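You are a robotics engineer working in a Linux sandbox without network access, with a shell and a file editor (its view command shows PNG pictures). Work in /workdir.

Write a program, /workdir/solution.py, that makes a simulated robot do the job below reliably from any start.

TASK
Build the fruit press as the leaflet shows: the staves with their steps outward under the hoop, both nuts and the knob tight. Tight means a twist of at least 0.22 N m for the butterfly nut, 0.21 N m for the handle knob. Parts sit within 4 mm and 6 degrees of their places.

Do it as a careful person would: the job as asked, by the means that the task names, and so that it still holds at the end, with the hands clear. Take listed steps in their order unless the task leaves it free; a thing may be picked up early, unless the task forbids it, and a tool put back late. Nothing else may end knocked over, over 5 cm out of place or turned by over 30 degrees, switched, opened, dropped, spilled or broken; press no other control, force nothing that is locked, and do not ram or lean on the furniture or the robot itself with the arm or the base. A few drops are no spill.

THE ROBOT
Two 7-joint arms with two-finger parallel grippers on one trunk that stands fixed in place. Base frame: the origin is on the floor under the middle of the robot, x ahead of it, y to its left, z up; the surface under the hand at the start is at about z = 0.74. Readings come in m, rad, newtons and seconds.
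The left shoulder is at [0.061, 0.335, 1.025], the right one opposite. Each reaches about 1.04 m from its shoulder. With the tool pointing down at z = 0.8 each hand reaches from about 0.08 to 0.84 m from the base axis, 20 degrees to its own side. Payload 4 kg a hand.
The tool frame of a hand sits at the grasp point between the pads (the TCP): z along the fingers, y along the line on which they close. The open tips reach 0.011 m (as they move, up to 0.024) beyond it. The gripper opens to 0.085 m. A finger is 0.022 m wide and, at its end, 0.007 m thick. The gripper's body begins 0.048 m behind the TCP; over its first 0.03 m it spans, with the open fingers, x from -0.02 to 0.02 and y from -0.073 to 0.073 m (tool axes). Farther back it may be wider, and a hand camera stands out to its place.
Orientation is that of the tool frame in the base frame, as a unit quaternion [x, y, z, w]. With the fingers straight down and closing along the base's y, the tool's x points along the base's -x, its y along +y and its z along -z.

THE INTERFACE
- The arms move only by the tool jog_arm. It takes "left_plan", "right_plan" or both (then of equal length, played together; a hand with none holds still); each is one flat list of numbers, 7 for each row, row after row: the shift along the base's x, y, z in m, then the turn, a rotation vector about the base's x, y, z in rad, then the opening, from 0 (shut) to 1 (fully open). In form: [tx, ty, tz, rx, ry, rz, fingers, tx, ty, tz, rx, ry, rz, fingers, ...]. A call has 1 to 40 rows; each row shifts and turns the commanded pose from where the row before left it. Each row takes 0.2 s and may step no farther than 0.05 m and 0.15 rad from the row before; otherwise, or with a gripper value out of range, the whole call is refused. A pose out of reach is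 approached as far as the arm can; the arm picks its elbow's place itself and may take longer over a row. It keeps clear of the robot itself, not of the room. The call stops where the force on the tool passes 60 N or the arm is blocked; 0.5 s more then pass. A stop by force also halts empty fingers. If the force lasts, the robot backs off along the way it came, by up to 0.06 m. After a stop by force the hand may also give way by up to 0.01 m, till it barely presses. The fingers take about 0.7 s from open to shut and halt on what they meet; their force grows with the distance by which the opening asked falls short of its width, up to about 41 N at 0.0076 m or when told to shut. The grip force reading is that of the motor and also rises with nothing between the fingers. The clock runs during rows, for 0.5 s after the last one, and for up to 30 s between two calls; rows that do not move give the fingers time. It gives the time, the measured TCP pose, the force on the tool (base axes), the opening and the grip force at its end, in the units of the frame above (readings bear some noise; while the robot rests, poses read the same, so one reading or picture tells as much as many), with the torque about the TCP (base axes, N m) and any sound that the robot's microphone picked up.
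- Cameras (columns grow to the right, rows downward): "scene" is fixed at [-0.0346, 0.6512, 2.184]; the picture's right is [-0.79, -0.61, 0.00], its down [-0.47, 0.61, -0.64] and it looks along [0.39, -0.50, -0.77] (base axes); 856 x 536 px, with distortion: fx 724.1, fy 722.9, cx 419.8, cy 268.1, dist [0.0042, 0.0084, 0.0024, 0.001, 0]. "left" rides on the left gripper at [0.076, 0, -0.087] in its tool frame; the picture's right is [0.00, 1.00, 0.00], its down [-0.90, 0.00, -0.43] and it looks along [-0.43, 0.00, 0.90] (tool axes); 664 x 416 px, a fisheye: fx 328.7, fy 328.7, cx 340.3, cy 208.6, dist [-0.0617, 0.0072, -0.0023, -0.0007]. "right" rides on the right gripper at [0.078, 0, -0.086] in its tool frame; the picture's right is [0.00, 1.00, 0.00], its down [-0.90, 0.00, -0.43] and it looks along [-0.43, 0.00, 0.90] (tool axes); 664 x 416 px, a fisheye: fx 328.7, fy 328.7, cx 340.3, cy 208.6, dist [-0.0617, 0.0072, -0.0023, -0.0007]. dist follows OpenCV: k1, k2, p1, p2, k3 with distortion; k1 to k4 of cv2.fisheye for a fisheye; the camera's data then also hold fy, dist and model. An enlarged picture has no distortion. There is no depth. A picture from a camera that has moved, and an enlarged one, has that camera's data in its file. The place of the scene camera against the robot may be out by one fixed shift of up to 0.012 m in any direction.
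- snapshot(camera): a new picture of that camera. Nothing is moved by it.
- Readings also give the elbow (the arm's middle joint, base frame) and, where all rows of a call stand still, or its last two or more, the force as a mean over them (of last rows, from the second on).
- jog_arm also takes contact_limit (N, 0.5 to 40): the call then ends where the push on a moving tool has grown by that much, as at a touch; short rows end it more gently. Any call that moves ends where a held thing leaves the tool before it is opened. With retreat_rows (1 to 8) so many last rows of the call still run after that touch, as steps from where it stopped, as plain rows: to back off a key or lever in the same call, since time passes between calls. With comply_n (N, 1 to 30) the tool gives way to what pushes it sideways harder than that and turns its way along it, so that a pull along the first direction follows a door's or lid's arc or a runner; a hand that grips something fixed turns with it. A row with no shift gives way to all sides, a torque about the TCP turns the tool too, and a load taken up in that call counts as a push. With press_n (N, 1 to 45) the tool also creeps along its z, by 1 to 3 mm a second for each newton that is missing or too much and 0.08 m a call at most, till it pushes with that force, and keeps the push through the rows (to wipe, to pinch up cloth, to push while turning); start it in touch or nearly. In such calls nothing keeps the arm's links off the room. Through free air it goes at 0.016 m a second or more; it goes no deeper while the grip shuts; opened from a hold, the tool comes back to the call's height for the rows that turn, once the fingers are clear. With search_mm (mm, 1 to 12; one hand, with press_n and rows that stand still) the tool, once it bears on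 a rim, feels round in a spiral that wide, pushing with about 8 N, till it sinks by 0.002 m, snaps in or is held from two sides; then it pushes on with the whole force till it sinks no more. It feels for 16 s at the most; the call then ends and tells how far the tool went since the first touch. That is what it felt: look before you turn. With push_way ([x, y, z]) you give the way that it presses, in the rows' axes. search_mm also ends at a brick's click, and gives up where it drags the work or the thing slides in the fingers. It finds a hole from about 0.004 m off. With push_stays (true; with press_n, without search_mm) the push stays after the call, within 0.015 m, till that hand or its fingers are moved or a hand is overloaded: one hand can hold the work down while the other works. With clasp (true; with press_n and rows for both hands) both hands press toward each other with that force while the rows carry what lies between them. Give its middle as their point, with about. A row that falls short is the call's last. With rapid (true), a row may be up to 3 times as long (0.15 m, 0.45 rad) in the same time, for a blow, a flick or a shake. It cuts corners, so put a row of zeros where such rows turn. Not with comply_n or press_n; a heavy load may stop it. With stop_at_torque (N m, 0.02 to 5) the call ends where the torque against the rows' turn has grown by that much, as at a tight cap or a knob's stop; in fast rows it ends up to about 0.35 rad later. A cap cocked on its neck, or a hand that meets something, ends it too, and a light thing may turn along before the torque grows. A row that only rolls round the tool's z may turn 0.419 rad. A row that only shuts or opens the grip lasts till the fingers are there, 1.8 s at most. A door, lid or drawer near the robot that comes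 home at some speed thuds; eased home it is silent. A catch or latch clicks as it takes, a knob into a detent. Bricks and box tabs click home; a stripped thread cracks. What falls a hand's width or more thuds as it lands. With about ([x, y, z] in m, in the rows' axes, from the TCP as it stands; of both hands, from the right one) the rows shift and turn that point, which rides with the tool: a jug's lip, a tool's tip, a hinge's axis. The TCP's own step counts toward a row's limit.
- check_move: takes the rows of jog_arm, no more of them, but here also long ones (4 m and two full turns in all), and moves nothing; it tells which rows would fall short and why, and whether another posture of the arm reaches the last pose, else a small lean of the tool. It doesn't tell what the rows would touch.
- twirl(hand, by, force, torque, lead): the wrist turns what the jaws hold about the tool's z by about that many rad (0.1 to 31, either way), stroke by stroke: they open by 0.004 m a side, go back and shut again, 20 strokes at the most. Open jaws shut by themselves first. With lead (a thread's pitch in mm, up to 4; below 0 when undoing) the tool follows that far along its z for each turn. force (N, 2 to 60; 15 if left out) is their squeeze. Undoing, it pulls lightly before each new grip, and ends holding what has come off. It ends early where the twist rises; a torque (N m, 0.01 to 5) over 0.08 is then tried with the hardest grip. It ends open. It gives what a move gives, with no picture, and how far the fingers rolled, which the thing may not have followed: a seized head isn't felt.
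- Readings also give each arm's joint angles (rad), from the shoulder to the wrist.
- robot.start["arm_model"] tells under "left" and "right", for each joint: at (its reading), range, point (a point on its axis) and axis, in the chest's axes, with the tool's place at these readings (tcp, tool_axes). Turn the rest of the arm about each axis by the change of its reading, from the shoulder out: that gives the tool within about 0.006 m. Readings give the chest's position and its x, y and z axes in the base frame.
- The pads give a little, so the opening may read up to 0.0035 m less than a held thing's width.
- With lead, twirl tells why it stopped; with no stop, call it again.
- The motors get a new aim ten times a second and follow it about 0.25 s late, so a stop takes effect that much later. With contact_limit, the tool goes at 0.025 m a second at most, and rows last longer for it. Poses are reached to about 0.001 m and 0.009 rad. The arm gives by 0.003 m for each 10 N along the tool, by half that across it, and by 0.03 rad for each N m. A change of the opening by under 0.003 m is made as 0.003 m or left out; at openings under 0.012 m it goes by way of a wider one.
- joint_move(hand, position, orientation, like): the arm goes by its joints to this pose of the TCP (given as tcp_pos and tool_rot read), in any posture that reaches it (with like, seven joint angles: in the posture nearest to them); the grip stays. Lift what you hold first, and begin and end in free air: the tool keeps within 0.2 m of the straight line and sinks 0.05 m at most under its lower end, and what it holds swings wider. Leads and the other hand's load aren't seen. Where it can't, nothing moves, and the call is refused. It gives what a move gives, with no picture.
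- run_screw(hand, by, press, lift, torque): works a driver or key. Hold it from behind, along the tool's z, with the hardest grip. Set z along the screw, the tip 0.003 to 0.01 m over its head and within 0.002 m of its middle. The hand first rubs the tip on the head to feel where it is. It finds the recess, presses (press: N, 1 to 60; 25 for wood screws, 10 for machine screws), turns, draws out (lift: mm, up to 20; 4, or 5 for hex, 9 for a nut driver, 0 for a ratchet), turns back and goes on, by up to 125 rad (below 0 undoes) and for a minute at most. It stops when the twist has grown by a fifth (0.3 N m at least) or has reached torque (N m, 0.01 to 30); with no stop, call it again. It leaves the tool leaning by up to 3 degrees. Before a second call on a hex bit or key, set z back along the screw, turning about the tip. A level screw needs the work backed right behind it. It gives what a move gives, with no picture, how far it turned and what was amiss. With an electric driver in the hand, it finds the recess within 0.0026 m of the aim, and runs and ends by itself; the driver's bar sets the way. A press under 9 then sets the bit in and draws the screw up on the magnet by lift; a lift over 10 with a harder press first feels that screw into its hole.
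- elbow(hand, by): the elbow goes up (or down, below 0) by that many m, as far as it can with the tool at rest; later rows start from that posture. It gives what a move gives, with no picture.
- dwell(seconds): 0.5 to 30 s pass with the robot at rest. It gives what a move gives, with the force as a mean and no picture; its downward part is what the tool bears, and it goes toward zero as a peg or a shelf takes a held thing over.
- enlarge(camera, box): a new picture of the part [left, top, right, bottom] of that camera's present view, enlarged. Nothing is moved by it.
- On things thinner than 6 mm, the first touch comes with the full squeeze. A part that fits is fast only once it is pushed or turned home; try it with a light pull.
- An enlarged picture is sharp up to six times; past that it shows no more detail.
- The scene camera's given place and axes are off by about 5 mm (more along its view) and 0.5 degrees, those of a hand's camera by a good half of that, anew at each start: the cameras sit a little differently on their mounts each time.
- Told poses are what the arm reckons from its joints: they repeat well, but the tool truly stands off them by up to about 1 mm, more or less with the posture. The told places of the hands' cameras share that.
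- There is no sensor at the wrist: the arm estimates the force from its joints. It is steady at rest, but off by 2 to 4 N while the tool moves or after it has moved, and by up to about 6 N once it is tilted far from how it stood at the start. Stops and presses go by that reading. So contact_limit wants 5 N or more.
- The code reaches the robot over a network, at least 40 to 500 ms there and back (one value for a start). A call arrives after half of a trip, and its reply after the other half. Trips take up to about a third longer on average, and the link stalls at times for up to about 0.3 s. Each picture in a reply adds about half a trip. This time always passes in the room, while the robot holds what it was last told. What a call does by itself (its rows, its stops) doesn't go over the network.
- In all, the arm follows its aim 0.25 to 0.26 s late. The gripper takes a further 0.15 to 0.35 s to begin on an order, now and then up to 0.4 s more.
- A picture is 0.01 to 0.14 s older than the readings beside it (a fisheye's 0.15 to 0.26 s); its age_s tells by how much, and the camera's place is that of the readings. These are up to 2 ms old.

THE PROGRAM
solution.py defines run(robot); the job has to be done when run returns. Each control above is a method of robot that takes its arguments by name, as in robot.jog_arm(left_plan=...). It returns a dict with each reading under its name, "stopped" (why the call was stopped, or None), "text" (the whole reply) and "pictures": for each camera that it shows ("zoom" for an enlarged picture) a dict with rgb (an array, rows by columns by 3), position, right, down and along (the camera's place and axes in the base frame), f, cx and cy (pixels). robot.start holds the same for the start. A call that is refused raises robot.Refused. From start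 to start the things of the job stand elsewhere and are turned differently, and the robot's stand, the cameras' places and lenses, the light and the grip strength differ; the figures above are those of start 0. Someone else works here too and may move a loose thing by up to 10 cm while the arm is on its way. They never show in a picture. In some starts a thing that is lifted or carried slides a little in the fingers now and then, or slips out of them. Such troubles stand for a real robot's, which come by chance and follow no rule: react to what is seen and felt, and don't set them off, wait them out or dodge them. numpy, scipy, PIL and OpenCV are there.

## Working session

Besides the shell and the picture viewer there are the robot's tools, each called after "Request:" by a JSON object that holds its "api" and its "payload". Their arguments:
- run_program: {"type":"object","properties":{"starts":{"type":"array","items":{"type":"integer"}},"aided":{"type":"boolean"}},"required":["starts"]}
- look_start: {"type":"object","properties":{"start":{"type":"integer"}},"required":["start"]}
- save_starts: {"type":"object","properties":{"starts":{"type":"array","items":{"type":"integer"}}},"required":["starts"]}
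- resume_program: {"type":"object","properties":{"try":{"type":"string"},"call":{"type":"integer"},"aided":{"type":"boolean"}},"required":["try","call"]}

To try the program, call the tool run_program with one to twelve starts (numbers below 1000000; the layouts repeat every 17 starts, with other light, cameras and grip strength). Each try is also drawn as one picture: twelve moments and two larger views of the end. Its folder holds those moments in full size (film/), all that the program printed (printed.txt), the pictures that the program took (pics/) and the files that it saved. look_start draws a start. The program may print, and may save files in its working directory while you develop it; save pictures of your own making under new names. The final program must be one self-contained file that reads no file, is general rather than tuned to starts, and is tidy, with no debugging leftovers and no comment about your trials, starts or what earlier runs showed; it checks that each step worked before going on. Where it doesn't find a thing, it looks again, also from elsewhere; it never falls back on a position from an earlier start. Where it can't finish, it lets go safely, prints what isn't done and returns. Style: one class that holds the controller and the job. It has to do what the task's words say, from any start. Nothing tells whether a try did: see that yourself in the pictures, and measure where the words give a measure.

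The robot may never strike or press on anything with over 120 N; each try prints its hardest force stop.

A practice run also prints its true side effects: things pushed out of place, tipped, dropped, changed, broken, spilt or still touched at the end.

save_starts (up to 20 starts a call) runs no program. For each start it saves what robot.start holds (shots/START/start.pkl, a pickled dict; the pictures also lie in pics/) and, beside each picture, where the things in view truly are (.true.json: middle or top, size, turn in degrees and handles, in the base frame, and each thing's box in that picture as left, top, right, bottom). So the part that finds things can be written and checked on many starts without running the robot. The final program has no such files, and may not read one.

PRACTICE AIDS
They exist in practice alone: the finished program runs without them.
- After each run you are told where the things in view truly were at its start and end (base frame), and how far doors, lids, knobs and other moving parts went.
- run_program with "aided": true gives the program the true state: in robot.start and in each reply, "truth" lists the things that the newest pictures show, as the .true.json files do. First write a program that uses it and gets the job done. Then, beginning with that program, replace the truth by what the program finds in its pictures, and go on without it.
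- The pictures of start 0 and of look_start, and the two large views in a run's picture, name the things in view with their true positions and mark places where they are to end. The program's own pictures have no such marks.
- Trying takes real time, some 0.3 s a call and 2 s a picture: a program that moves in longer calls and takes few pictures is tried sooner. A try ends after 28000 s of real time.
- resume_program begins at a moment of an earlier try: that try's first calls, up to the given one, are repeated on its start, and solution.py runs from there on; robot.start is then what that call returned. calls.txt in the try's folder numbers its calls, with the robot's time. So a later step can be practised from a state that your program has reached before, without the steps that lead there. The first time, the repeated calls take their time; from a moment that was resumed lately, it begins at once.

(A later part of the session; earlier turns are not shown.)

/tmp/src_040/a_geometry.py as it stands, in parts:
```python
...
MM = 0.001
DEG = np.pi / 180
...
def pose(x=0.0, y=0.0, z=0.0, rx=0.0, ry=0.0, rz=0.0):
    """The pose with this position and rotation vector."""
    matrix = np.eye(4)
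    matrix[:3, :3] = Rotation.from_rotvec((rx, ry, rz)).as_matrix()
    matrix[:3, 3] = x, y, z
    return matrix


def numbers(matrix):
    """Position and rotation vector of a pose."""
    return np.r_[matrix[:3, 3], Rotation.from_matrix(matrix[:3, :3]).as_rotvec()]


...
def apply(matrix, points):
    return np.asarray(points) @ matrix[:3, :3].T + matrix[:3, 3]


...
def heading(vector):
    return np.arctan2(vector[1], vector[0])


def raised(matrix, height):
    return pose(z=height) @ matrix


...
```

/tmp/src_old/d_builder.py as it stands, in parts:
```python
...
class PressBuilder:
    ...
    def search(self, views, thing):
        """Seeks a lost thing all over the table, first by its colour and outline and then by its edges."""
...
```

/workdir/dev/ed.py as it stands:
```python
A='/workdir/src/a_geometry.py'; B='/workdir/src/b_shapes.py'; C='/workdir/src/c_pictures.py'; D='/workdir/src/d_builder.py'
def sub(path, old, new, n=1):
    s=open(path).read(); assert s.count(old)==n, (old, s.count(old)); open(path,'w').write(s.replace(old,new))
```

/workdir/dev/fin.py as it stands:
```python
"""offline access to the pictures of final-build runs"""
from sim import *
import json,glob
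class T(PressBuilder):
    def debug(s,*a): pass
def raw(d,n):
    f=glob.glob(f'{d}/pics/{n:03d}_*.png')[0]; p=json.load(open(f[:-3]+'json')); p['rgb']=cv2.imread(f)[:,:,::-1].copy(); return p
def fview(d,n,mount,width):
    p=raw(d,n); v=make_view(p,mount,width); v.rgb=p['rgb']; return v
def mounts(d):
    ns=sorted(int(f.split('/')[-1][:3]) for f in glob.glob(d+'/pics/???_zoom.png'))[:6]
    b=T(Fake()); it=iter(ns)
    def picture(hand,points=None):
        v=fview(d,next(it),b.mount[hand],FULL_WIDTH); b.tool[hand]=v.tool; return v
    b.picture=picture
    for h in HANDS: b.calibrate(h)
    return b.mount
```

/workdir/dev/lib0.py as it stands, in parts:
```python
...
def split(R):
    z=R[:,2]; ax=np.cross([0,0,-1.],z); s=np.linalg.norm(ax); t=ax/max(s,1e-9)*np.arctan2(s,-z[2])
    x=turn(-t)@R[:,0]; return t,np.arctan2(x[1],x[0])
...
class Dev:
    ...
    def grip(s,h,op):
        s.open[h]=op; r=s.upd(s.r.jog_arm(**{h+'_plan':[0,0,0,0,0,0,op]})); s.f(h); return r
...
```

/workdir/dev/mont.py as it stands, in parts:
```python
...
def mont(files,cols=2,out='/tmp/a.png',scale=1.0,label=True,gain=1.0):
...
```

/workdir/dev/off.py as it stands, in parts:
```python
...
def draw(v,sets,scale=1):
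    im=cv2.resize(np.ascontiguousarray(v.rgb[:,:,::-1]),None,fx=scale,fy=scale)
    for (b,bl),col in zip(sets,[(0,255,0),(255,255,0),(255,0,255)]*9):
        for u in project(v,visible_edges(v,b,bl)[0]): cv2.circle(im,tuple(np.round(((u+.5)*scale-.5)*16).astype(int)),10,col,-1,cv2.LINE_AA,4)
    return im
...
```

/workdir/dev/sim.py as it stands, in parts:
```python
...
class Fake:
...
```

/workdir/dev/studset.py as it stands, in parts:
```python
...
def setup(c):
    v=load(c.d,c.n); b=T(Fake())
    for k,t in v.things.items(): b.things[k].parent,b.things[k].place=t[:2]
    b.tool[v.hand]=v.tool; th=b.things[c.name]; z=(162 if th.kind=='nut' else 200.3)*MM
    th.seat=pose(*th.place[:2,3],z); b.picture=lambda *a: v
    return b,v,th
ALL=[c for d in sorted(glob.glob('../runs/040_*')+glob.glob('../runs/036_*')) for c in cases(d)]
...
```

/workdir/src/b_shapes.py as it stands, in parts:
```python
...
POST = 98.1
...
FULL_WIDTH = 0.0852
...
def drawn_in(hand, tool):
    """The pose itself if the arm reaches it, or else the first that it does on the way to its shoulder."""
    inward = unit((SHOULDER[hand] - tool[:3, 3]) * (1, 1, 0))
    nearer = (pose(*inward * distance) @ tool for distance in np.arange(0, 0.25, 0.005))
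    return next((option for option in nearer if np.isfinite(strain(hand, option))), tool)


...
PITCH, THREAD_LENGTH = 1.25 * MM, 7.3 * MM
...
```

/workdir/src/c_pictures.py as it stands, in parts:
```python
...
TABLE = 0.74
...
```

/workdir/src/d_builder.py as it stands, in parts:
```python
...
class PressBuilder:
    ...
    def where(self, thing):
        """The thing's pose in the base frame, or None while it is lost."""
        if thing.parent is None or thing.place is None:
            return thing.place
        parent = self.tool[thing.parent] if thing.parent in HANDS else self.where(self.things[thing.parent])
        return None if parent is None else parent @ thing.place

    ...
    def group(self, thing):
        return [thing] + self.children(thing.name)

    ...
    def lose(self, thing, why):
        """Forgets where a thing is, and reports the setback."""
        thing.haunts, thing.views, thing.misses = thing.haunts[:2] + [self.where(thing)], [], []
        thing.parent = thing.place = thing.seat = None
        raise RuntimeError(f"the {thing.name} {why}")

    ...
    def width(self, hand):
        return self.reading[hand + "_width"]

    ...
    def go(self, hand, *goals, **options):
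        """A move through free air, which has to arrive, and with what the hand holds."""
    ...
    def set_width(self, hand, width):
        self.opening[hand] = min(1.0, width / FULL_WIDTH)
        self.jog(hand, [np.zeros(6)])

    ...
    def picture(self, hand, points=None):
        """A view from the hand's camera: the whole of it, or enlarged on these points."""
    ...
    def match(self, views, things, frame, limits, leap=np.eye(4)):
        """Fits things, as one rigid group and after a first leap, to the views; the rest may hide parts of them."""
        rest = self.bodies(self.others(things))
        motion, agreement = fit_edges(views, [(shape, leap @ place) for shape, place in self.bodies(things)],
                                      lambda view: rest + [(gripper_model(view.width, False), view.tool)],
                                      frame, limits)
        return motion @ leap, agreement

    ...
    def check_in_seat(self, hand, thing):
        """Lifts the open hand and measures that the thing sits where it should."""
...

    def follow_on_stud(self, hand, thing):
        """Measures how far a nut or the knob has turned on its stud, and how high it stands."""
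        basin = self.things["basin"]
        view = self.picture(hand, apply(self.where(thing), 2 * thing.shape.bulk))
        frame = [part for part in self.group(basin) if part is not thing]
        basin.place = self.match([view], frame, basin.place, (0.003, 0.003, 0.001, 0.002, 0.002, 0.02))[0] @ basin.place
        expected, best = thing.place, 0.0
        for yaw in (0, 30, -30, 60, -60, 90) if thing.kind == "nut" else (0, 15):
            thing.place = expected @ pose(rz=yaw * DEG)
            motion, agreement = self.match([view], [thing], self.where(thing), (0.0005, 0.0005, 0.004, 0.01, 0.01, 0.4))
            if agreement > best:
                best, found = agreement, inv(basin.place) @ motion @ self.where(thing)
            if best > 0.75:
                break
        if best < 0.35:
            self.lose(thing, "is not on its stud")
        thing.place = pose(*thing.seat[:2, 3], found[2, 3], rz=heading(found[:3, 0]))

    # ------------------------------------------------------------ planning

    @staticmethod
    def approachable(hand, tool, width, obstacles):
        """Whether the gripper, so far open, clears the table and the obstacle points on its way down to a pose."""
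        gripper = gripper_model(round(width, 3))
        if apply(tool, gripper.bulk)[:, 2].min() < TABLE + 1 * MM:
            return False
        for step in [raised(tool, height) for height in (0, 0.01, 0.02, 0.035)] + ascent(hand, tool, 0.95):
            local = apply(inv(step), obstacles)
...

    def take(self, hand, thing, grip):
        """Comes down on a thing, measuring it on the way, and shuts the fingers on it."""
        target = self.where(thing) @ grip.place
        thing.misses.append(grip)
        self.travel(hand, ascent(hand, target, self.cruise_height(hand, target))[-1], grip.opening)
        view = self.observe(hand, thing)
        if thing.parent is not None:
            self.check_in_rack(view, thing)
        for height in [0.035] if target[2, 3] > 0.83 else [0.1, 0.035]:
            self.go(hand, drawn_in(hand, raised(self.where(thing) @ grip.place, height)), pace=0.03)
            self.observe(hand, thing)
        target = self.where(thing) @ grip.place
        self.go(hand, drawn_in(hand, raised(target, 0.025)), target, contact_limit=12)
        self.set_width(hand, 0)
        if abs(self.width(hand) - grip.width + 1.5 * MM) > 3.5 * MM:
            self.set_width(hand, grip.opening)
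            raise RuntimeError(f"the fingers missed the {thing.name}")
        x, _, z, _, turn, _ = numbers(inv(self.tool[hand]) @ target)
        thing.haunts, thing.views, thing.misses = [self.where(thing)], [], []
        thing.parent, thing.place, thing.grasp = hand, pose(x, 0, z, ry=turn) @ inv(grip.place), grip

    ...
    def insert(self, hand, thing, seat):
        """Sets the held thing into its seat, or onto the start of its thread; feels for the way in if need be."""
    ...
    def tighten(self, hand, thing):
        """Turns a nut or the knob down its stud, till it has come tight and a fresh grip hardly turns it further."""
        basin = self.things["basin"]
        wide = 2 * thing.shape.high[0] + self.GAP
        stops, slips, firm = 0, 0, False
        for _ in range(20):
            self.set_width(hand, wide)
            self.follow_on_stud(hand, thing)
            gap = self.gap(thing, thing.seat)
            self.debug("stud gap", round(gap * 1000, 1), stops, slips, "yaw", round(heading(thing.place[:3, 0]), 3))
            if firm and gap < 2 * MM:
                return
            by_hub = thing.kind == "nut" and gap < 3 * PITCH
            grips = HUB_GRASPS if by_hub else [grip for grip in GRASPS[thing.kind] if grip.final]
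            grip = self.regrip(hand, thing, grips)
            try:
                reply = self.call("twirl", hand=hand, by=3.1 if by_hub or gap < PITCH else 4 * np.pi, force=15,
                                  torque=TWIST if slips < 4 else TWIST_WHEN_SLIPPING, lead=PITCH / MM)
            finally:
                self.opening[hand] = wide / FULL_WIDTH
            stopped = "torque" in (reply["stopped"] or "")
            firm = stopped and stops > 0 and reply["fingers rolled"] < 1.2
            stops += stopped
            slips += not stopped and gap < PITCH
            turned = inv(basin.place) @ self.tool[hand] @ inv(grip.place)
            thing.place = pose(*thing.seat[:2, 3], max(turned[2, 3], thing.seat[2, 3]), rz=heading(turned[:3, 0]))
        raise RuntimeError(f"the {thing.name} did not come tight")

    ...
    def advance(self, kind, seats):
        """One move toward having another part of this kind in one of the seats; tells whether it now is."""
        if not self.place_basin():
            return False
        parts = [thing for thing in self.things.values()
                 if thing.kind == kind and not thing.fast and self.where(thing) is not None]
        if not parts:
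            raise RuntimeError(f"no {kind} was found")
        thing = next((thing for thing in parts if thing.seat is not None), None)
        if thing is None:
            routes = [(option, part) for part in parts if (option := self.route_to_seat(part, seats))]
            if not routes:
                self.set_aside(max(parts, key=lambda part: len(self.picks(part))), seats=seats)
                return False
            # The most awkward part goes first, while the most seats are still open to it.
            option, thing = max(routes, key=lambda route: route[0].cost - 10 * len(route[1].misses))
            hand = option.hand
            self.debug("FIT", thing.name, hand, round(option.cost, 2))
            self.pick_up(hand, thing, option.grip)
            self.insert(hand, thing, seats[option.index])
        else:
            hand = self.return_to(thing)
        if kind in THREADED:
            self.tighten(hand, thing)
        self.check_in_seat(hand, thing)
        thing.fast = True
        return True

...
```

View /tmp/a.png

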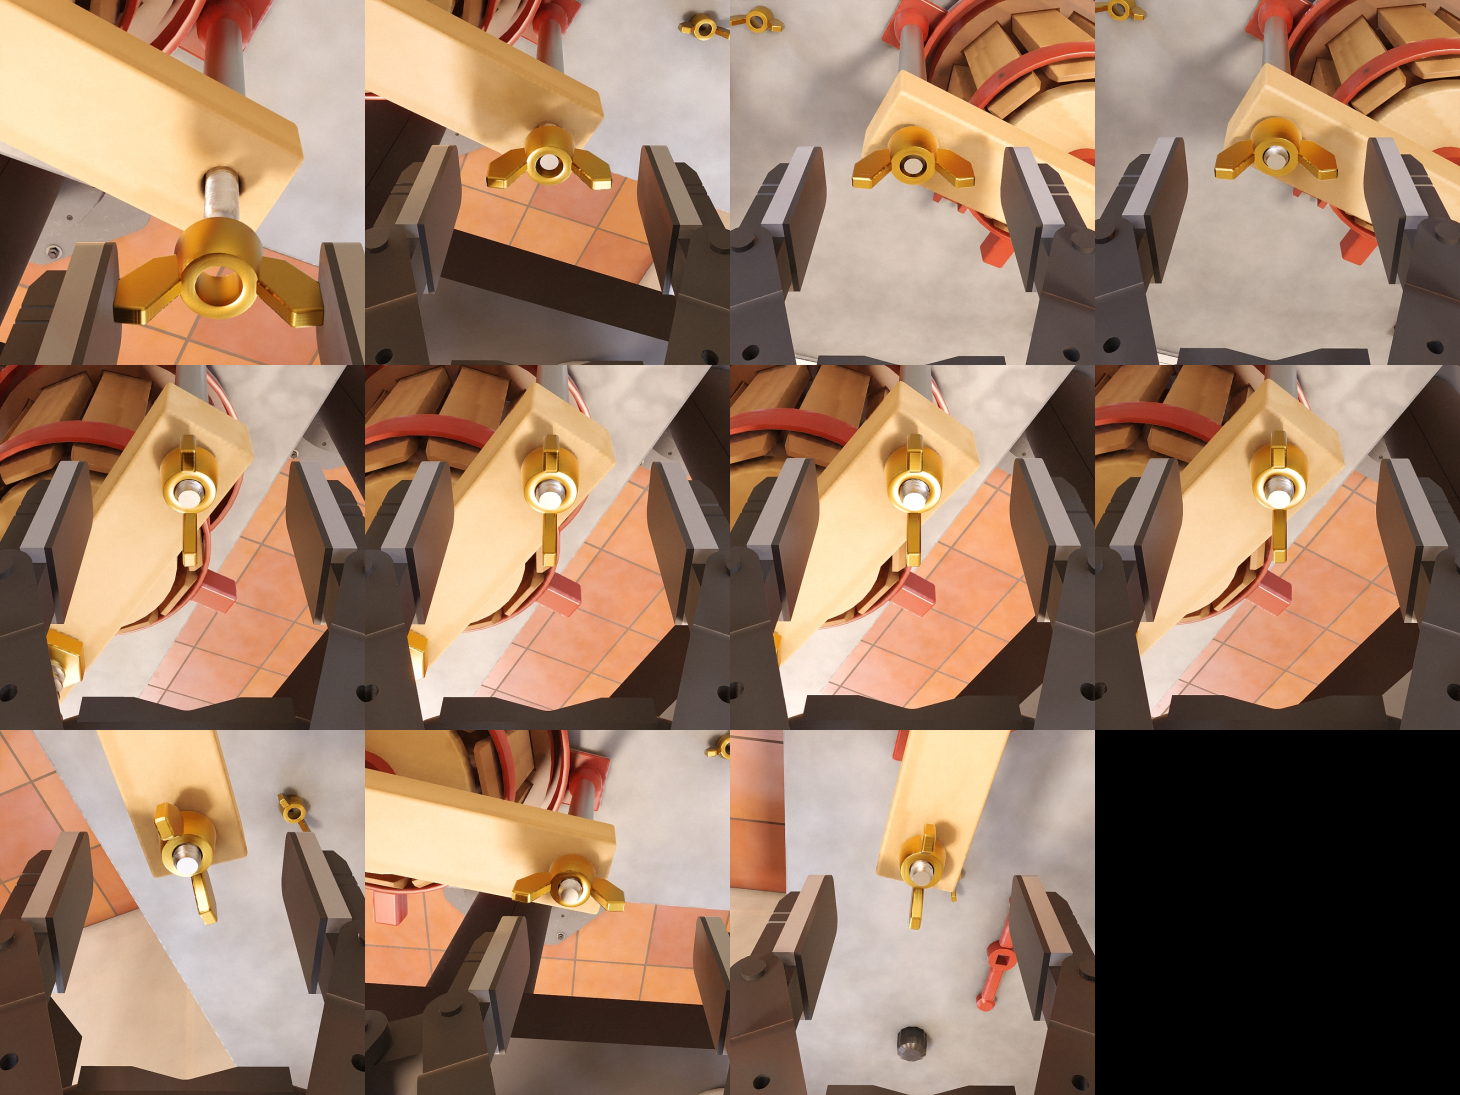

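```bash
cd /workdir/dev; cat > /tmp/var.py <<'E'
import sys,os; sys.path.insert(0,'/workdir/dev'); os.chdir('/workdir/dev')
from studset import *
def follow(b,v,thing,framefit,lim,yaws):
    basin=b.things['basin']
    if framefit:
        frame=[p for p in b.group(basin) if p is not thing]
        basin.place=b.match([v],frame,basin.place@thing.seat,framefit)[0]@basin.place
    exp=b.where(thing); res=[]
    for yaw in yaws:
        leap=exp@pose(rz=yaw*DEG)@inv(exp)
        m,ag=b.match([v],[thing],exp,lim,leap); res.append((ag,m))
        if ag>.75: break
    ag,m=max(res,key=lambda r:r[0])
    return ag,numbers(inv(exp)@m@exp),m@exp,len(res)
V={'old':((.003,.003,.001,.002,.002,.02),(.0005,.0005,.004,.01,.01,.4)),
   'A':((.002,.002,.001,.002,.002,.02),(.0015,.0015,.003,.01,.01,.4)),
   'B':(None,(.002,.002,.003,.01,.01,.4)),
   'C':(None,(.003,.003,.002,.01,.01,.4))}
cs=[c for c in ALL][int(sys.argv[1])::6]
for name,(ff,lim) in V.items():
    R=[];t0=time.time()
    for c in cs:
        b,v,th=setup(c); th.place[2,3]=th.seat[2,3]+c.true*MM
        ag,off,found,n=follow(b,v,th,ff,lim,(0,30,-30,60,-60,90) if th.kind=='nut' else (0,15))
        per=np.pi if th.kind=='nut' else np.pi/6
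        dy=(heading((inv(b.things['basin'].place)@found)[:3,0])-c.yaw+per/2)%per-per/2
        R.append((th.kind=='nut',ag,*off[:3]*1000,dy,n))
    R=np.array(R)
    for k in (1,0):
        r=R[R[:,0]==k]
        print(name,'nut ' if k else 'knob',len(r),'ag',np.percentile(r[:,1],[0,5,50]),'xy',np.percentile(np.hypot(r[:,2],r[:,3]),[50,95,100]),'z',np.percentile(r[:,4],[0,5,50,95,100]),'dyaw',np.percentile(abs(r[:,5]),[50,95,100]),'n',r[:,6].mean().round(2),round(time.time()-t0),flush=True)
E
(OMP_NUM_THREADS=1 python3 /tmp/var.py 0 > /tmp/v0.txt 2>&1 & OMP_NUM_THREADS=1 python3 /tmp/var.py 3 > /tmp/v3.txt 2>&1; wait); cat /tmp/v0.txt /tmp/v3.txt
```

```text
old nut  62 ag [0.52 0.6  0.76] xy [0.16 0.41 0.46] z [-1.64 -0.79  0.38  1.46  1.97] dyaw [0.   0.03 0.1 ] n 3.21 12
old knob 22 ag [0.81 0.85 0.92] xy [0.13 0.29 0.31] z [-0.79 -0.7  -0.26  0.35  0.57] dyaw [0.   0.02 0.02] n 1.14 12
A nut  62 ag [0.67 0.72 0.82] xy [0.46 1.12 1.32] z [-1.18 -0.62  0.14  0.92  1.15] dyaw [0.   0.05 0.13] n 1.77 9
A knob 22 ag [0.9  0.91 0.93] xy [0.29 0.57 0.58] z [-0.7  -0.57 -0.24  0.12  0.16] dyaw [0.   0.02 0.03] n 1.05 9
B nut  62 ag [0.71 0.72 0.82] xy [0.65 1.51 2.01] z [-0.89 -0.66  0.06  0.79  0.87] dyaw [0.01 0.05 0.13] n 1.77 5
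B knob 22 ag [0.85 0.88 0.92] xy [0.47 1.17 1.27] z [-0.63 -0.62 -0.11  0.48  0.52] dyaw [0.01 0.02 0.04] n 1.18 5
C nut  62 ag [0.69 0.72 0.82] xy [0.87 1.79 2.07] z [-0.59 -0.45 -0.02  0.33  0.54] dyaw [0.01 0.05 0.13] n 1.63 5
C knob 22 ag [0.85 0.89 0.92] xy [0.46 1.43 1.45] z [-0.54 -0.54 -0.09  0.25  0.3 ] dyaw [0.01 0.03 0.03] n 1.09 5
old nut  62 ag [0.54 0.6  0.8 ] xy [0.17 0.46 0.5 ] z [-1.81 -0.89  0.18  1.65  2.9 ] dyaw [0.   0.01 0.12] n 2.31 10
old knob 22 ag [0.58 0.84 0.9 ] xy [0.12 0.23 0.26] z [-0.77 -0.74 -0.16  0.36  0.38] dyaw [0.   0.01 0.01] n 1.05 10
A nut  62 ag [0.67 0.72 0.82] xy [0.43 0.97 1.71] z [-1.45 -0.68  0.06  0.97  1.33] dyaw [0.   0.03 0.13] n 1.56 9
A knob 22 ag [0.83 0.88 0.91] xy [0.27 0.63 0.75] z [-0.66 -0.6  -0.22  0.09  0.17] dyaw [0.   0.01 0.01] n 1.0 9
B nut  62 ag [0.68 0.75 0.82] xy [0.51 1.41 1.81] z [-1.11 -0.67 -0.04  0.68  1.  ] dyaw [0.   0.03 0.13] n 1.42 4
B knob 22 ag [0.84 0.87 0.92] xy [0.73 1.4  1.47] z [-0.86 -0.64 -0.03  0.53  0.86] dyaw [0.01 0.01 0.02] n 1.0 4
C nut  62 ag [0.67 0.74 0.82] xy [0.65 1.49 2.18] z [-0.58 -0.51 -0.1   0.26  0.48] dyaw [0.   0.03 0.13] n 1.48 5
C knob 22 ag [0.84 0.87 0.91] xy [0.76 1.67 1.69] z [-0.69 -0.54 -0.05  0.31  0.53] dyaw [0.   0.01 0.01] n 1.0 5
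```

```bash
cd /workdir/dev; python3 - <<'E'
import re
s=open('/tmp/var.py').read()
s=s[:s.index("V={")]+'''
V={'A':((.002,.002,.001,.002,.002,.02),(.0015,.0015,.004,.01,.01,.4)),
   'B':(None,(.0025,.0025,.005,.01,.01,.4))}
cs=[c for c in ALL][int(sys.argv[1])::8]
rng=np.random.default_rng(1)
for dz,dxy,ry in ((0,0,1),(0,2,1),(-5,0,0),(5,0,0),(-3,1.5,1)):
  for name,(ff,lim) in V.items():
    R=[];t0=time.time()
    for c in cs:
        b,v,th=setup(c); th.place[2,3]=th.seat[2,3]+(c.true+dz)*MM
        if ry: th.place=th.place@pose(rz=rng.uniform(0,np.pi))
        a=rng.uniform(0,7); sh=np.array([np.cos(a),np.sin(a)])*dxy*MM; b.things['basin'].place=pose(*sh)@b.things['basin'].place
        z0=b.where(th)[2,3]; xy0=b.where(th)[:2,3]-sh
        ag,off,found,n=follow(b,v,th,ff,lim,(0,30,-30,60,-60,90) if th.kind=='nut' else (0,15))
        per=np.pi if th.kind=='nut' else np.pi/6
        dy=(heading((inv(b.things['basin'].place)@found)[:3,0])-c.yaw+per/2)%per-per/2
        R.append((th.kind=='nut',ag,*(found[:2,3]-xy0)*1000,off[2]*1000+dz,dy,n))
    R=np.array(R)
    for k in (1,0):
        r=R[R[:,0]==k]
        print((dz,dxy,ry),name,'nut ' if k else 'knob',len(r),'ag',np.percentile(r[:,1],[0,5,50]),'xy',np.percentile(np.hypot(r[:,2],r[:,3]),[50,95,100]),'z',np.percentile(r[:,4],[0,5,50,95,100]),'dyaw',np.percentile(abs(r[:,5]),[50,95,100]),'n',r[:,6].mean().round(2),flush=True)
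'''
open('/tmp/var2.py','w').write(s)
E
(OMP_NUM_THREADS=1 python3 /tmp/var2.py 0 > /tmp/v0.txt 2>&1 & OMP_NUM_THREADS=1 python3 /tmp/var2.py 3 > /tmp/v3.txt 2>&1; wait); cat /tmp/v0.txt; echo; grep nut /tmp/v3.txt
cd /workdir; python3 - <<'E'
import re,glob,numpy as np
tot=[]
for d in glob.glob('runs/040_*')+glob.glob('runs/036_*'):
    L=open(d+'/log.txt').read().split('\n'); acc=None
    last=None
    for l in L:
        if re.match(r'    FIT',l):
            if acc: tot.append((d[5:],name,np.round(np.sum(acc,0)[[0,1,5]],1)))
            acc=[]; name=l.split()[1]
        if m:=re.match(r'    v\d+ fit basin.*d \[(.*)\]',l): last=np.array(m[1].split(),float)
        if 'stud gap' in l: acc.append(last)
a=np.array([t[2] for t in tot]); print(len(a),np.percentile(abs(a),[50,90,100],axis=0))
E
```

```text
(0, 0, 1) A nut  42 ag [0.68 0.71 0.82] xy [0.39 1.24 1.61] z [-1.68 -0.87  0.    1.06  1.62] dyaw [0.   0.03 0.13] n 3.33
(0, 0, 1) A knob 21 ag [0.89 0.9  0.92] xy [0.43 1.52 1.55] z [-0.74 -0.6  -0.27  0.15  0.19] dyaw [0.01 0.02 0.03] n 1.0
(0, 0, 1) B nut  42 ag [0.73 0.75 0.83] xy [0.64 1.45 1.61] z [-1.34 -0.99 -0.21  0.87  1.1 ] dyaw [0.01 0.02 0.13] n 2.95
(0, 0, 1) B knob 21 ag [0.78 0.84 0.92] xy [0.6  1.28 1.35] z [-0.7  -0.67 -0.08  0.38  0.47] dyaw [0.01 0.04 0.05] n 1.24
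(0, 2, 1) A nut  42 ag [0.56 0.72 0.82] xy [0.56 1.54 1.8 ] z [-1.7  -0.99  0.1   1.91  3.08] dyaw [0.   0.03 0.13] n 3.4
(0, 2, 1) A knob 21 ag [0.6  0.88 0.93] xy [0.52 1.46 1.61] z [-0.67 -0.67 -0.19  0.22  2.8 ] dyaw [0.01 0.03 0.05] n 1.14
(0, 2, 1) B nut  42 ag [0.69 0.72 0.82] xy [0.8  1.64 2.13] z [-2.22 -1.87 -0.5   1.95  2.07] dyaw [0.   0.03 0.13] n 3.45
(0, 2, 1) B knob 21 ag [0.83 0.85 0.92] xy [0.56 1.37 1.38] z [-1.05 -0.84 -0.27  0.6   0.85] dyaw [0.01 0.03 0.05] n 1.24
(-5, 0, 0) A nut  42 ag [0.52 0.56 0.75] xy [0.68 1.56 2.2 ] z [-5.22 -4.71 -1.93 -1.01 -0.92] dyaw [0.   0.15 0.23] n 3.93
(-5, 0, 0) A knob 21 ag [0.69 0.77 0.9 ] xy [0.63 1.74 1.77] z [-2.24 -1.11 -0.71 -0.35 -0.23] dyaw [0.01 0.05 0.05] n 1.24
(-5, 0, 0) B nut  42 ag [0.51 0.6  0.83] xy [1.25 1.65 1.67] z [-5.24 -2.78 -1.62 -0.85 -0.65] dyaw [0.01 0.11 0.13] n 2.17
(-5, 0, 0) B knob 21 ag [0.77 0.88 0.93] xy [0.73 1.54 1.62] z [-1.3  -1.05 -0.56  0.12  0.15] dyaw [0.01 0.04 0.09] n 1.19
(5, 0, 0) A nut  42 ag [0.57 0.59 0.76] xy [0.61 1.16 1.43] z [0.23 0.6  1.46 2.5  4.22] dyaw [0.   0.04 0.13] n 3.14
(5, 0, 0) A knob 21 ag [0.52 0.56 0.9 ] xy [0.63 1.12 1.34] z [-0.29 -0.11  0.44  0.8   1.91] dyaw [0.01 0.19 0.2 ] n 1.43
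(5, 0, 0) B nut  42 ag [0.56 0.72 0.76] xy [0.78 1.29 1.52] z [-0.07  0.14  1.5   2.38  4.1 ] dyaw [0.   0.04 0.13] n 3.17
(5, 0, 0) B knob 21 ag [0.83 0.83 0.92] xy [0.45 0.94 0.96] z [-0.36 -0.35  0.2   0.99  1.  ] dyaw [0.01 0.03 0.04] n 1.24
(-3, 1.5, 1) A nut  42 ag [0.51 0.72 0.82] xy [0.7  1.75 2.19] z [-2.67 -1.99 -0.76  0.26  0.84] dyaw [0.   0.09 0.13] n 3.24
(-3, 1.5, 1) A knob 21 ag [0.86 0.9  0.93] xy [0.49 1.69 1.72] z [-0.98 -0.91 -0.5  -0.09 -0.04] dyaw [0.01 0.04 0.05] n 1.0
(-3, 1.5, 1) B nut  42 ag [0.53 0.6  0.81] xy [0.97 1.86 2.04] z [-3.15 -2.74 -0.77  0.26  0.48] dyaw [0.   0.13 0.34] n 3.86
(-3, 1.5, 1) B knob 21 ag [0.87 0.89 0.92] xy [0.54 1.57 1.64] z [-1.12 -0.98 -0.26  0.03  0.15] dyaw [0.01 0.03 0.04] n 1.1

(0, 0, 1) A nut  56 ag [0.68 0.71 0.82] xy [0.62 1.41 1.74] z [-0.81 -0.72 -0.08  0.91  1.08] dyaw [0.01 0.04 0.13] n 3.54
(0, 0, 1) B nut  56 ag [0.69 0.75 0.82] xy [0.77 1.38 1.63] z [-1.24 -0.92 -0.09  0.78  0.81] dyaw [0.01 0.04 0.13] n 2.75
(0, 2, 1) A nut  56 ag [0.67 0.69 0.81] xy [0.66 1.48 1.81] z [-1.31 -0.66  0.05  1.36  2.09] dyaw [0.01 0.05 0.13] n 3.64
(0, 2, 1) B nut  56 ag [0.59 0.66 0.8 ] xy [0.68 1.66 2.28] z [-1.88 -1.35  0.13  1.71  2.4 ] dyaw [0.01 0.06 0.12] n 3.62
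(-5, 0, 0) A nut  56 ag [0.54 0.56 0.66] xy [0.84 1.6  2.12] z [-3.42 -3.06 -1.89 -0.66 -0.4 ] dyaw [0.03 0.14 0.16] n 4.16
(-5, 0, 0) B nut  56 ag [0.55 0.6  0.83] xy [1.2  1.6  1.94] z [-3.09 -2.29 -1.37 -0.44 -0.19] dyaw [0.01 0.13 0.19] n 2.27
(5, 0, 0) A nut  56 ag [0.46 0.49 0.77] xy [0.58 1.22 1.52] z [0.25 0.4  1.19 2.25 2.62] dyaw [0.01 0.12 1.44] n 3.23
(5, 0, 0) B nut  56 ag [0.57 0.67 0.78] xy [0.59 1.14 1.44] z [-0.22  0.01  1.01  2.05  2.32] dyaw [0.01 0.04 0.13] n 2.75
(-3, 1.5, 1) A nut  56 ag [0.6  0.72 0.83] xy [0.81 1.51 1.91] z [-1.94 -1.29 -0.62  0.35  0.6 ] dyaw [0.01 0.12 0.15] n 3.25
(-3, 1.5, 1) B nut  56 ag [0.47 0.65 0.81] xy [1.07 1.85 2.15] z [-4.02 -2.34 -0.85  0.22  0.55] dyaw [0.01 0.17 1.48] n 3.95
42 [[ 0.4   0.3   4.85]
 [ 0.89  1.17  9.59]
 [ 1.3   1.6  16.2 ]]
```

```bash
cd /workdir; python3 - <<'E'
import re,glob,numpy as np,collections
W=collections.defaultdict(list); seqs=[]
for d in sorted(glob.glob('runs/040_*')+glob.glob('runs/036_*')):
    L=open(d+'/log.txt').read().split('\n'); prev=None
    for i,l in enumerate(L):
        if re.match(r'    FIT',l): name=l.split()[1]; s=[]; seqs.append((d[5:],name,s))
        if re.match(r'#\d+ t\d+ twirl',l):
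            w=float(re.search(r' w ([\d.]+)',prev)[1]); W[name,'hub' if w<.027 else 'tip'].append(w*1000)
            r=float(re.search(r'fingers rolled: ([\d.]+)',L[i+1])[1]); s.append(f"{r:.1f}{'!' if 'torque asked' in l+L[i+1] or 'twist at the wrist rose' in l+L[i+1] else ''}")
        if l.startswith('#'): prev=l
for k,v in W.items(): print(k,len(v),np.percentile(v,[0,5,50,95,100]))
for d,n,s in seqs:
    if s and d.startswith('040'): print(d,n,' '.join(s))
E
```

```text
('nut', 'tip') 90 [37.8   37.9   38.    38.155 38.2  ]
('nut', 'hub') 234 [15.7 16.  16.4 16.9 17.3]
('knob', 'tip') 116 [28.7 28.8 29.6 30.  30.1]
040_start52 nut 12.6 12.6 3.1 3.1 3.1 3.1 1.4! 0.4!
040_start52 nut 12.6 12.6 3.1 3.1 3.1 3.1 1.4! 0.4!
040_start52 knob 12.6 12.6 12.6 0.0! 0.4!
040_start56 nut 12.6 12.6 3.1 3.1 3.1 3.1 1.4! 0.4!
040_start56 nut 12.6 12.6 3.1 3.1 3.1 3.1 1.3! 0.4!
040_start56 knob 12.6 12.6 12.6 0.4! 3.1 0.8!
040_start63 nut 12.6 12.6 3.1 3.1 3.1 3.1 1.4! 0.4!
040_start63 nut 12.6 12.6 12.6 1.0! 0.4! 0.4! 0.4!
040_start63 knob 12.6 12.6 12.6 0.4! 3.1 0.2!
040_start64 nut 12.6 12.6 3.1 3.1 3.1 3.1 1.4! 0.4!
040_start64 nut 12.6 12.6 3.1 3.1 3.1 3.1 1.4! 0.4!
040_start64 knob 12.6 12.6 12.6 0.2! 0.0!
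040_start65 nut 12.6 12.6 3.1 3.1 3.1 3.1 1.4! 0.4!
040_start65 nut 12.6 12.6 3.1 3.1 3.1 3.1 1.4! 0.4!
040_start65 knob 12.6 12.6 12.6 0.3! 0.2!
040_start66 nut 12.6 12.6 12.6 1.0! 0.4!
040_start66 nut 12.6 12.6 3.1 3.1 3.1 3.1 1.4! 0.4!
040_start66 knob 12.6 12.6 12.6 0.3! 0.0!
040_start67 nut 12.6 12.6 3.1 3.1 3.1 3.1 1.4! 0.4! 1.0!
040_start67 nut 12.6 12.6 3.1 3.1 3.1 3.1 1.4! 0.4!
040_start67 knob 12.6 12.6 12.6 0.4! 0.0!
040_start68 nut 12.6 12.6 12.6 1.4! 0.4!
040_start68 nut 12.6 12.6 3.1 3.1 3.1 3.1 1.4! 0.4!
040_start68 knob 12.6 12.6 12.6 3.1 3.1 3.1 3.1 0.4! 3.1 0.4!
040_start69 nut 12.6 12.6 3.1 3.1 3.1 3.1 1.4! 0.4!
040_start69 nut 12.6 12.6 3.1 9.3 0.4! 0.4!
040_start69 knob 12.6 12.6 12.6 0.6! 1.0!
040_start70 nut 12.6 12.6 3.1 3.1 3.1 3.1 1.4! 0.4!
040_start70 nut 12.6 12.6 3.1 3.1 3.1 3.1 1.4! 0.2!
040_start70 knob 12.6 12.6 12.6 0.2! 0.0!
040_start71 nut 12.6 12.6 3.1 3.1 3.1 3.1 1.4! 0.4!
040_start71 nut 12.6 12.6 3.1 9.8! 0.4!
040_start71 knob 12.6 12.6 12.6 0.2! 0.0!
040_start72 nut 12.6 12.6 3.1 3.1 3.1 3.1 1.4! 0.4!
040_start72 nut 12.6 12.6 12.6 1.0! 0.4!
040_start72 knob 12.6 12.6 12.6 3.1 3.1 3.1 3.1 0.0! 0.0!
```

```bash
cd /workdir/dev; cp -r ../src /tmp/src_041; python3 - <<'E'
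from ed import *
s=open(D).read()
a=s.index('    def follow_on_stud(self'); b=s.index('    # ------------------------------------------------------------ planning')
s=s[:a]+'''    def follow_on_stud(self, hand, thing):
        """Measures where a nut or the knob stands and how it is turned; the picture only bounds its reckoned height."""
        basin, expected = self.things["basin"], self.where(thing)
        view = self.picture(hand, apply(expected, 2 * thing.shape.bulk))
        best, found = 0.0, expected
        for yaw in (0, 30, -30, 60, -60, 90) if thing.kind == "nut" else (0, 15):
            motion, agreement = self.match([view], [thing], expected, (0.0025, 0.0025, 0.005, 0.01, 0.01, 0.4),
                                           expected @ pose(rz=yaw * DEG) @ inv(expected))
            if agreement > best:
                best, found = agreement, motion @ expected
            if best > 0.75:
                break
        if best < 0.35:
            self.miss_on_stud(thing, "was not seen on its stud")
        *shift, higher = (found - expected)[:3, 3]
        basin.place = pose(*shift) @ basin.place
        height = thing.place[2, 3] + higher - np.clip(higher, -2.5 * MM, 2.5 * MM)
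        thing.place = pose(*thing.seat[:2, 3], height, rz=heading((inv(basin.place) @ found)[:3, 0]))
        self.debug("stud fit", round(best, 2), np.round((found - expected)[:3, 3] * 1000, 1))

    def miss_on_stud(self, thing, why):
        """Reports a setback at a stud; a part that has run down some of its thread can't have left it."""
        if self.gap(thing, thing.seat) > THREAD_LENGTH - PITCH:
            self.lose(thing, why)
        raise RuntimeError(f"the {thing.name} {why}")

'''+s[b:]
open(D,'w').write(s)
sub(D,'''        self.set_width(hand, 0)
        if abs(self.width(hand) - grip.width + 1.5 * MM) > 3.5 * MM:
            self.set_width(hand, grip.opening)
            raise RuntimeError''','''        if not self.shut_on(hand, grip):
            raise RuntimeError''')
sub(D,'''    def take(self, hand, thing, grip):
''','''    def shut_on(self, hand, grip):
        """Shuts the fingers and tells whether they have met the width of the grasp; if not, they open again."""
        before = self.opening[hand] * FULL_WIDTH
        self.set_width(hand, 0)
        if abs(self.width(hand) - grip.width + 1.5 * MM) < 3.5 * MM:
            return True
        self.set_width(hand, before)
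        return False

    def take(self, hand, thing, grip):
''')
sub(D,'''        self.set_width(hand, 0)
        return grip
''','''        if not self.shut_on(hand, grip):
            self.miss_on_stud(thing, "was missed on its stud")
        return grip
''')
sub(D,'''            if firm and gap < 2 * MM:
                return
''','''            if firm and gap < PITCH:
                self.go(hand, drawn_in(hand, raised(self.tool[hand], 0.04)), pace=0.02)
                return
''')
sub(D,'''            stopped = "torque" in (reply["stopped"] or "")
            firm = stopped and stops > 0 and reply["fingers rolled"] < 1.2
            stops += stopped
            slips += not stopped and gap < PITCH
            turned = inv(basin.place) @ self.tool[hand] @ inv(grip.place)
            thing.place = pose(*thing.seat[:2, 3], max(turned[2, 3], thing.seat[2, 3]), rz=heading(turned[:3, 0]))
''','''            stopped, rolled = "torque" in (reply["stopped"] or ""), abs(reply["fingers rolled"])
            firm = stopped and stops > 0 and rolled < 1.2
            stops += stopped
            slips += not stopped and gap < PITCH / 4
            gap = 0.0 if stopped else max(0.0, gap - PITCH * rolled / (2 * np.pi))
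            turned = inv(basin.place) @ self.tool[hand] @ inv(grip.place)
            thing.place = pose(*thing.seat[:2, 3], thing.seat[2, 3] + gap, rz=heading(turned[:3, 0]))
''')
sub(D,'''            self.tighten(hand, thing)
        self.check_in_seat(hand, thing)
''','''            self.tighten(hand, thing)
        else:
            self.check_in_seat(hand, thing)
''')
E
sed -n '/def regrip/,/did not come tight/p' ../src/d_builder.py; grep -n "def pose" -A8 ../src/a_geometry.py | head -30
```

```text
    def regrip(self, hand, thing, grips):
        """Winds the open hand back round a nut or the knob on its stud, and shuts it there."""
        grip = min(grips, key=lambda grip: abs(roll_of(hand, self.where(thing) @ grip.place) - 1.0))
        target = self.where(thing) @ grip.place
        target = pose(*target[:3, 3], rz=heading(target[:3, 0])) @ DOWN
        self.go(hand, raised(target, max(0.0, self.tool[hand][2, 3] - target[2, 3])), target)
        if not self.shut_on(hand, grip):
            self.miss_on_stud(thing, "was missed on its stud")
        return grip

    def tighten(self, hand, thing):
        """Turns a nut or the knob down its stud, till it has come tight and a fresh grip hardly turns it further."""
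        basin = self.things["basin"]
        wide = 2 * thing.shape.high[0] + self.GAP
        stops, slips, firm = 0, 0, False
        for _ in range(20):
            self.set_width(hand, wide)
            self.follow_on_stud(hand, thing)
            gap = self.gap(thing, thing.seat)
            self.debug("stud gap", round(gap * 1000, 1), stops, slips, "yaw", round(heading(thing.place[:3, 0]), 3))
            if firm and gap < PITCH:
                self.go(hand, drawn_in(hand, raised(self.tool[hand], 0.04)), pace=0.02)
                return
            by_hub = thing.kind == "nut" and gap < 3 * PITCH
            grips = HUB_GRASPS if by_hub else [grip for grip in GRASPS[thing.kind] if grip.final]
            grip = self.regrip(hand, thing, grips)
            try:
                reply = self.call("twirl", hand=hand, by=3.1 if by_hub or gap < PITCH else 4 * np.pi, force=15,
                                  torque=TWIST if slips < 4 else TWIST_WHEN_SLIPPING, lead=PITCH / MM)
            finally:
                self.opening[hand] = wide / FULL_WIDTH
            stopped, rolled = "torque" in (reply["stopped"] or ""), abs(reply["fingers rolled"])
            firm = stopped and stops > 0 and rolled < 1.2
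            stops += stopped
            slips += not stopped and gap < PITCH / 4
            gap = 0.0 if stopped else max(0.0, gap - PITCH * rolled / (2 * np.pi))
            turned = inv(basin.place) @ self.tool[hand] @ inv(grip.place)
            thing.place = pose(*thing.seat[:2, 3], thing.seat[2, 3] + gap, rz=heading(turned[:3, 0]))
        raise RuntimeError(f"the {thing.name} did not come tight")
26:def pose(x=0.0, y=0.0, z=0.0, rx=0.0, ry=0.0, rz=0.0):
27-    """The pose with this position and rotation vector."""
28-    matrix = np.eye(4)
29-    matrix[:3, :3] = Rotation.from_rotvec((rx, ry, rz)).as_matrix()
30-    matrix[:3, 3] = x, y, z
31-    return matrix
32-
33-
34-def numbers(matrix):
--
39:def pose_of_axes(position, x, y, z):
40-    return pose(*position, *Rotation.from_matrix(np.column_stack((x, y, z))).as_rotvec())
41-
42-
43-def apply(matrix, points):
44-    return np.asarray(points) @ matrix[:3, :3].T + matrix[:3, 3]
45-
46-
47-def unit(vectors):
```

```bash
cd /workdir/dev; python3 - <<'E'
from ed import *
sub(D,'''        height = thing.place[2, 3] + higher - np.clip(higher, -2.5 * MM, 2.5 * MM)
''','''        height = max(thing.place[2, 3] + higher - np.clip(higher, -2.5 * MM, 2.5 * MM), thing.seat[2, 3])
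''')
E
cat > /tmp/c84.py <<'E'
import sys,os; sys.path.insert(0,'/workdir/dev'); os.chdir('/workdir/dev')
from fin import *
class U(T):
    def debug(s,*a): print('   ',*a)
d='/workdir/runs/041_start84'; M=mounts(d)
b=U(Fake()); hand='right'
v0=fview(d,406,M[hand],.0556)
th=b.things['nut 1']; basin=b.things['basin']
basin.place=pose(v0.tool[0,3]-POST*MM,v0.tool[1,3],TABLE); th.parent='basin'; th.seat=pose(POST*MM,0,162*MM)
ims=[]
for n,gap,hub in ((406,7.3,0),(412,4.8,0),(418,2.3,0),(423,1.7,1),(428,1.1,1),(434,.5,1),(439,0,1),(445,0,1),(450,0,1),(455,0,1)):
    v=fview(d,n,M[hand],.0556); b.tool[hand]=v.tool; b.picture=lambda *a:v
    th.place=raised(th.seat,gap*MM)@pose(rz=heading(v.tool[:3,0])+(0 if hub else np.pi/2))
    try: b.follow_on_stud(hand,th)
    except RuntimeError as e: print(e)
    print(n,np.round(b.where(th)[:3,3]*1000,1),round(heading(b.where(th)[:3,0])%np.pi,2))
    ims.append(draw(v,[([(th.shape,b.where(th))],[])]))
mont(ims,5,scale=.5)
E
python3 /tmp/c84.py; python3 sim.py 0 13
```

```text
    stud fit 0.86 [-0.7 -0.4 -2.5]
406 [ 424.3 -148.3  909.3] 1.94
    stud fit 0.58 [1.4 0.6 0.4]
412 [ 425.7 -147.7  906.8] 1.93
    stud fit 0.85 [ 1.3  0.6 -1.8]
418 [ 427.  -147.1  904.3] 1.96
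    stud fit 0.72 [-1.1  0.2 -0.9]
423 [ 425.9 -146.8  903.7] 2.01
    stud fit 0.82 [-0.4  0.2 -1.4]
428 [ 425.5 -146.6  903.1] 2.05
    stud fit 0.8 [-0.2  0.4 -1.4]
434 [ 425.3 -146.3  902.5] 2.1
    stud fit 0.79 [-0.1 -0.1 -2.2]
439 [ 425.2 -146.3  902. ] 2.16
    stud fit 0.76 [ 0.4 -1.8 -1.2]
445 [ 425.6 -148.1  902. ] 1.53
    stud fit 0.81 [-1.3  0.2 -1.6]
450 [ 424.2 -147.9  902. ] 1.54
    stud fit 0.7 [ 1.1 -0.2 -0.7]
455 [ 425.3 -148.2  902. ] 1.55
The press is built.
0 edge 0.39  [hoop r ->[0.48 0.1 ]] <drag [-0.18  0.08] L0.609 R0.510> sR25 sR25 sR18 sR12 sL sL sL sL sL [stave 10 l ->[0.63 0.31]] sL hR bR6 nR nR hR kR 6.8
The press is built.
13 edge 0.43  [handle r ->[ 0.52 -0.2 ]] [nut 1 r ->[0.49 0.1 ]] <drag [-0.11 -0.05] L0.607 R0.569> sL sL sL sL sL sL sL sL sL sL hL bR6 nR nR hR kR 8.1
```

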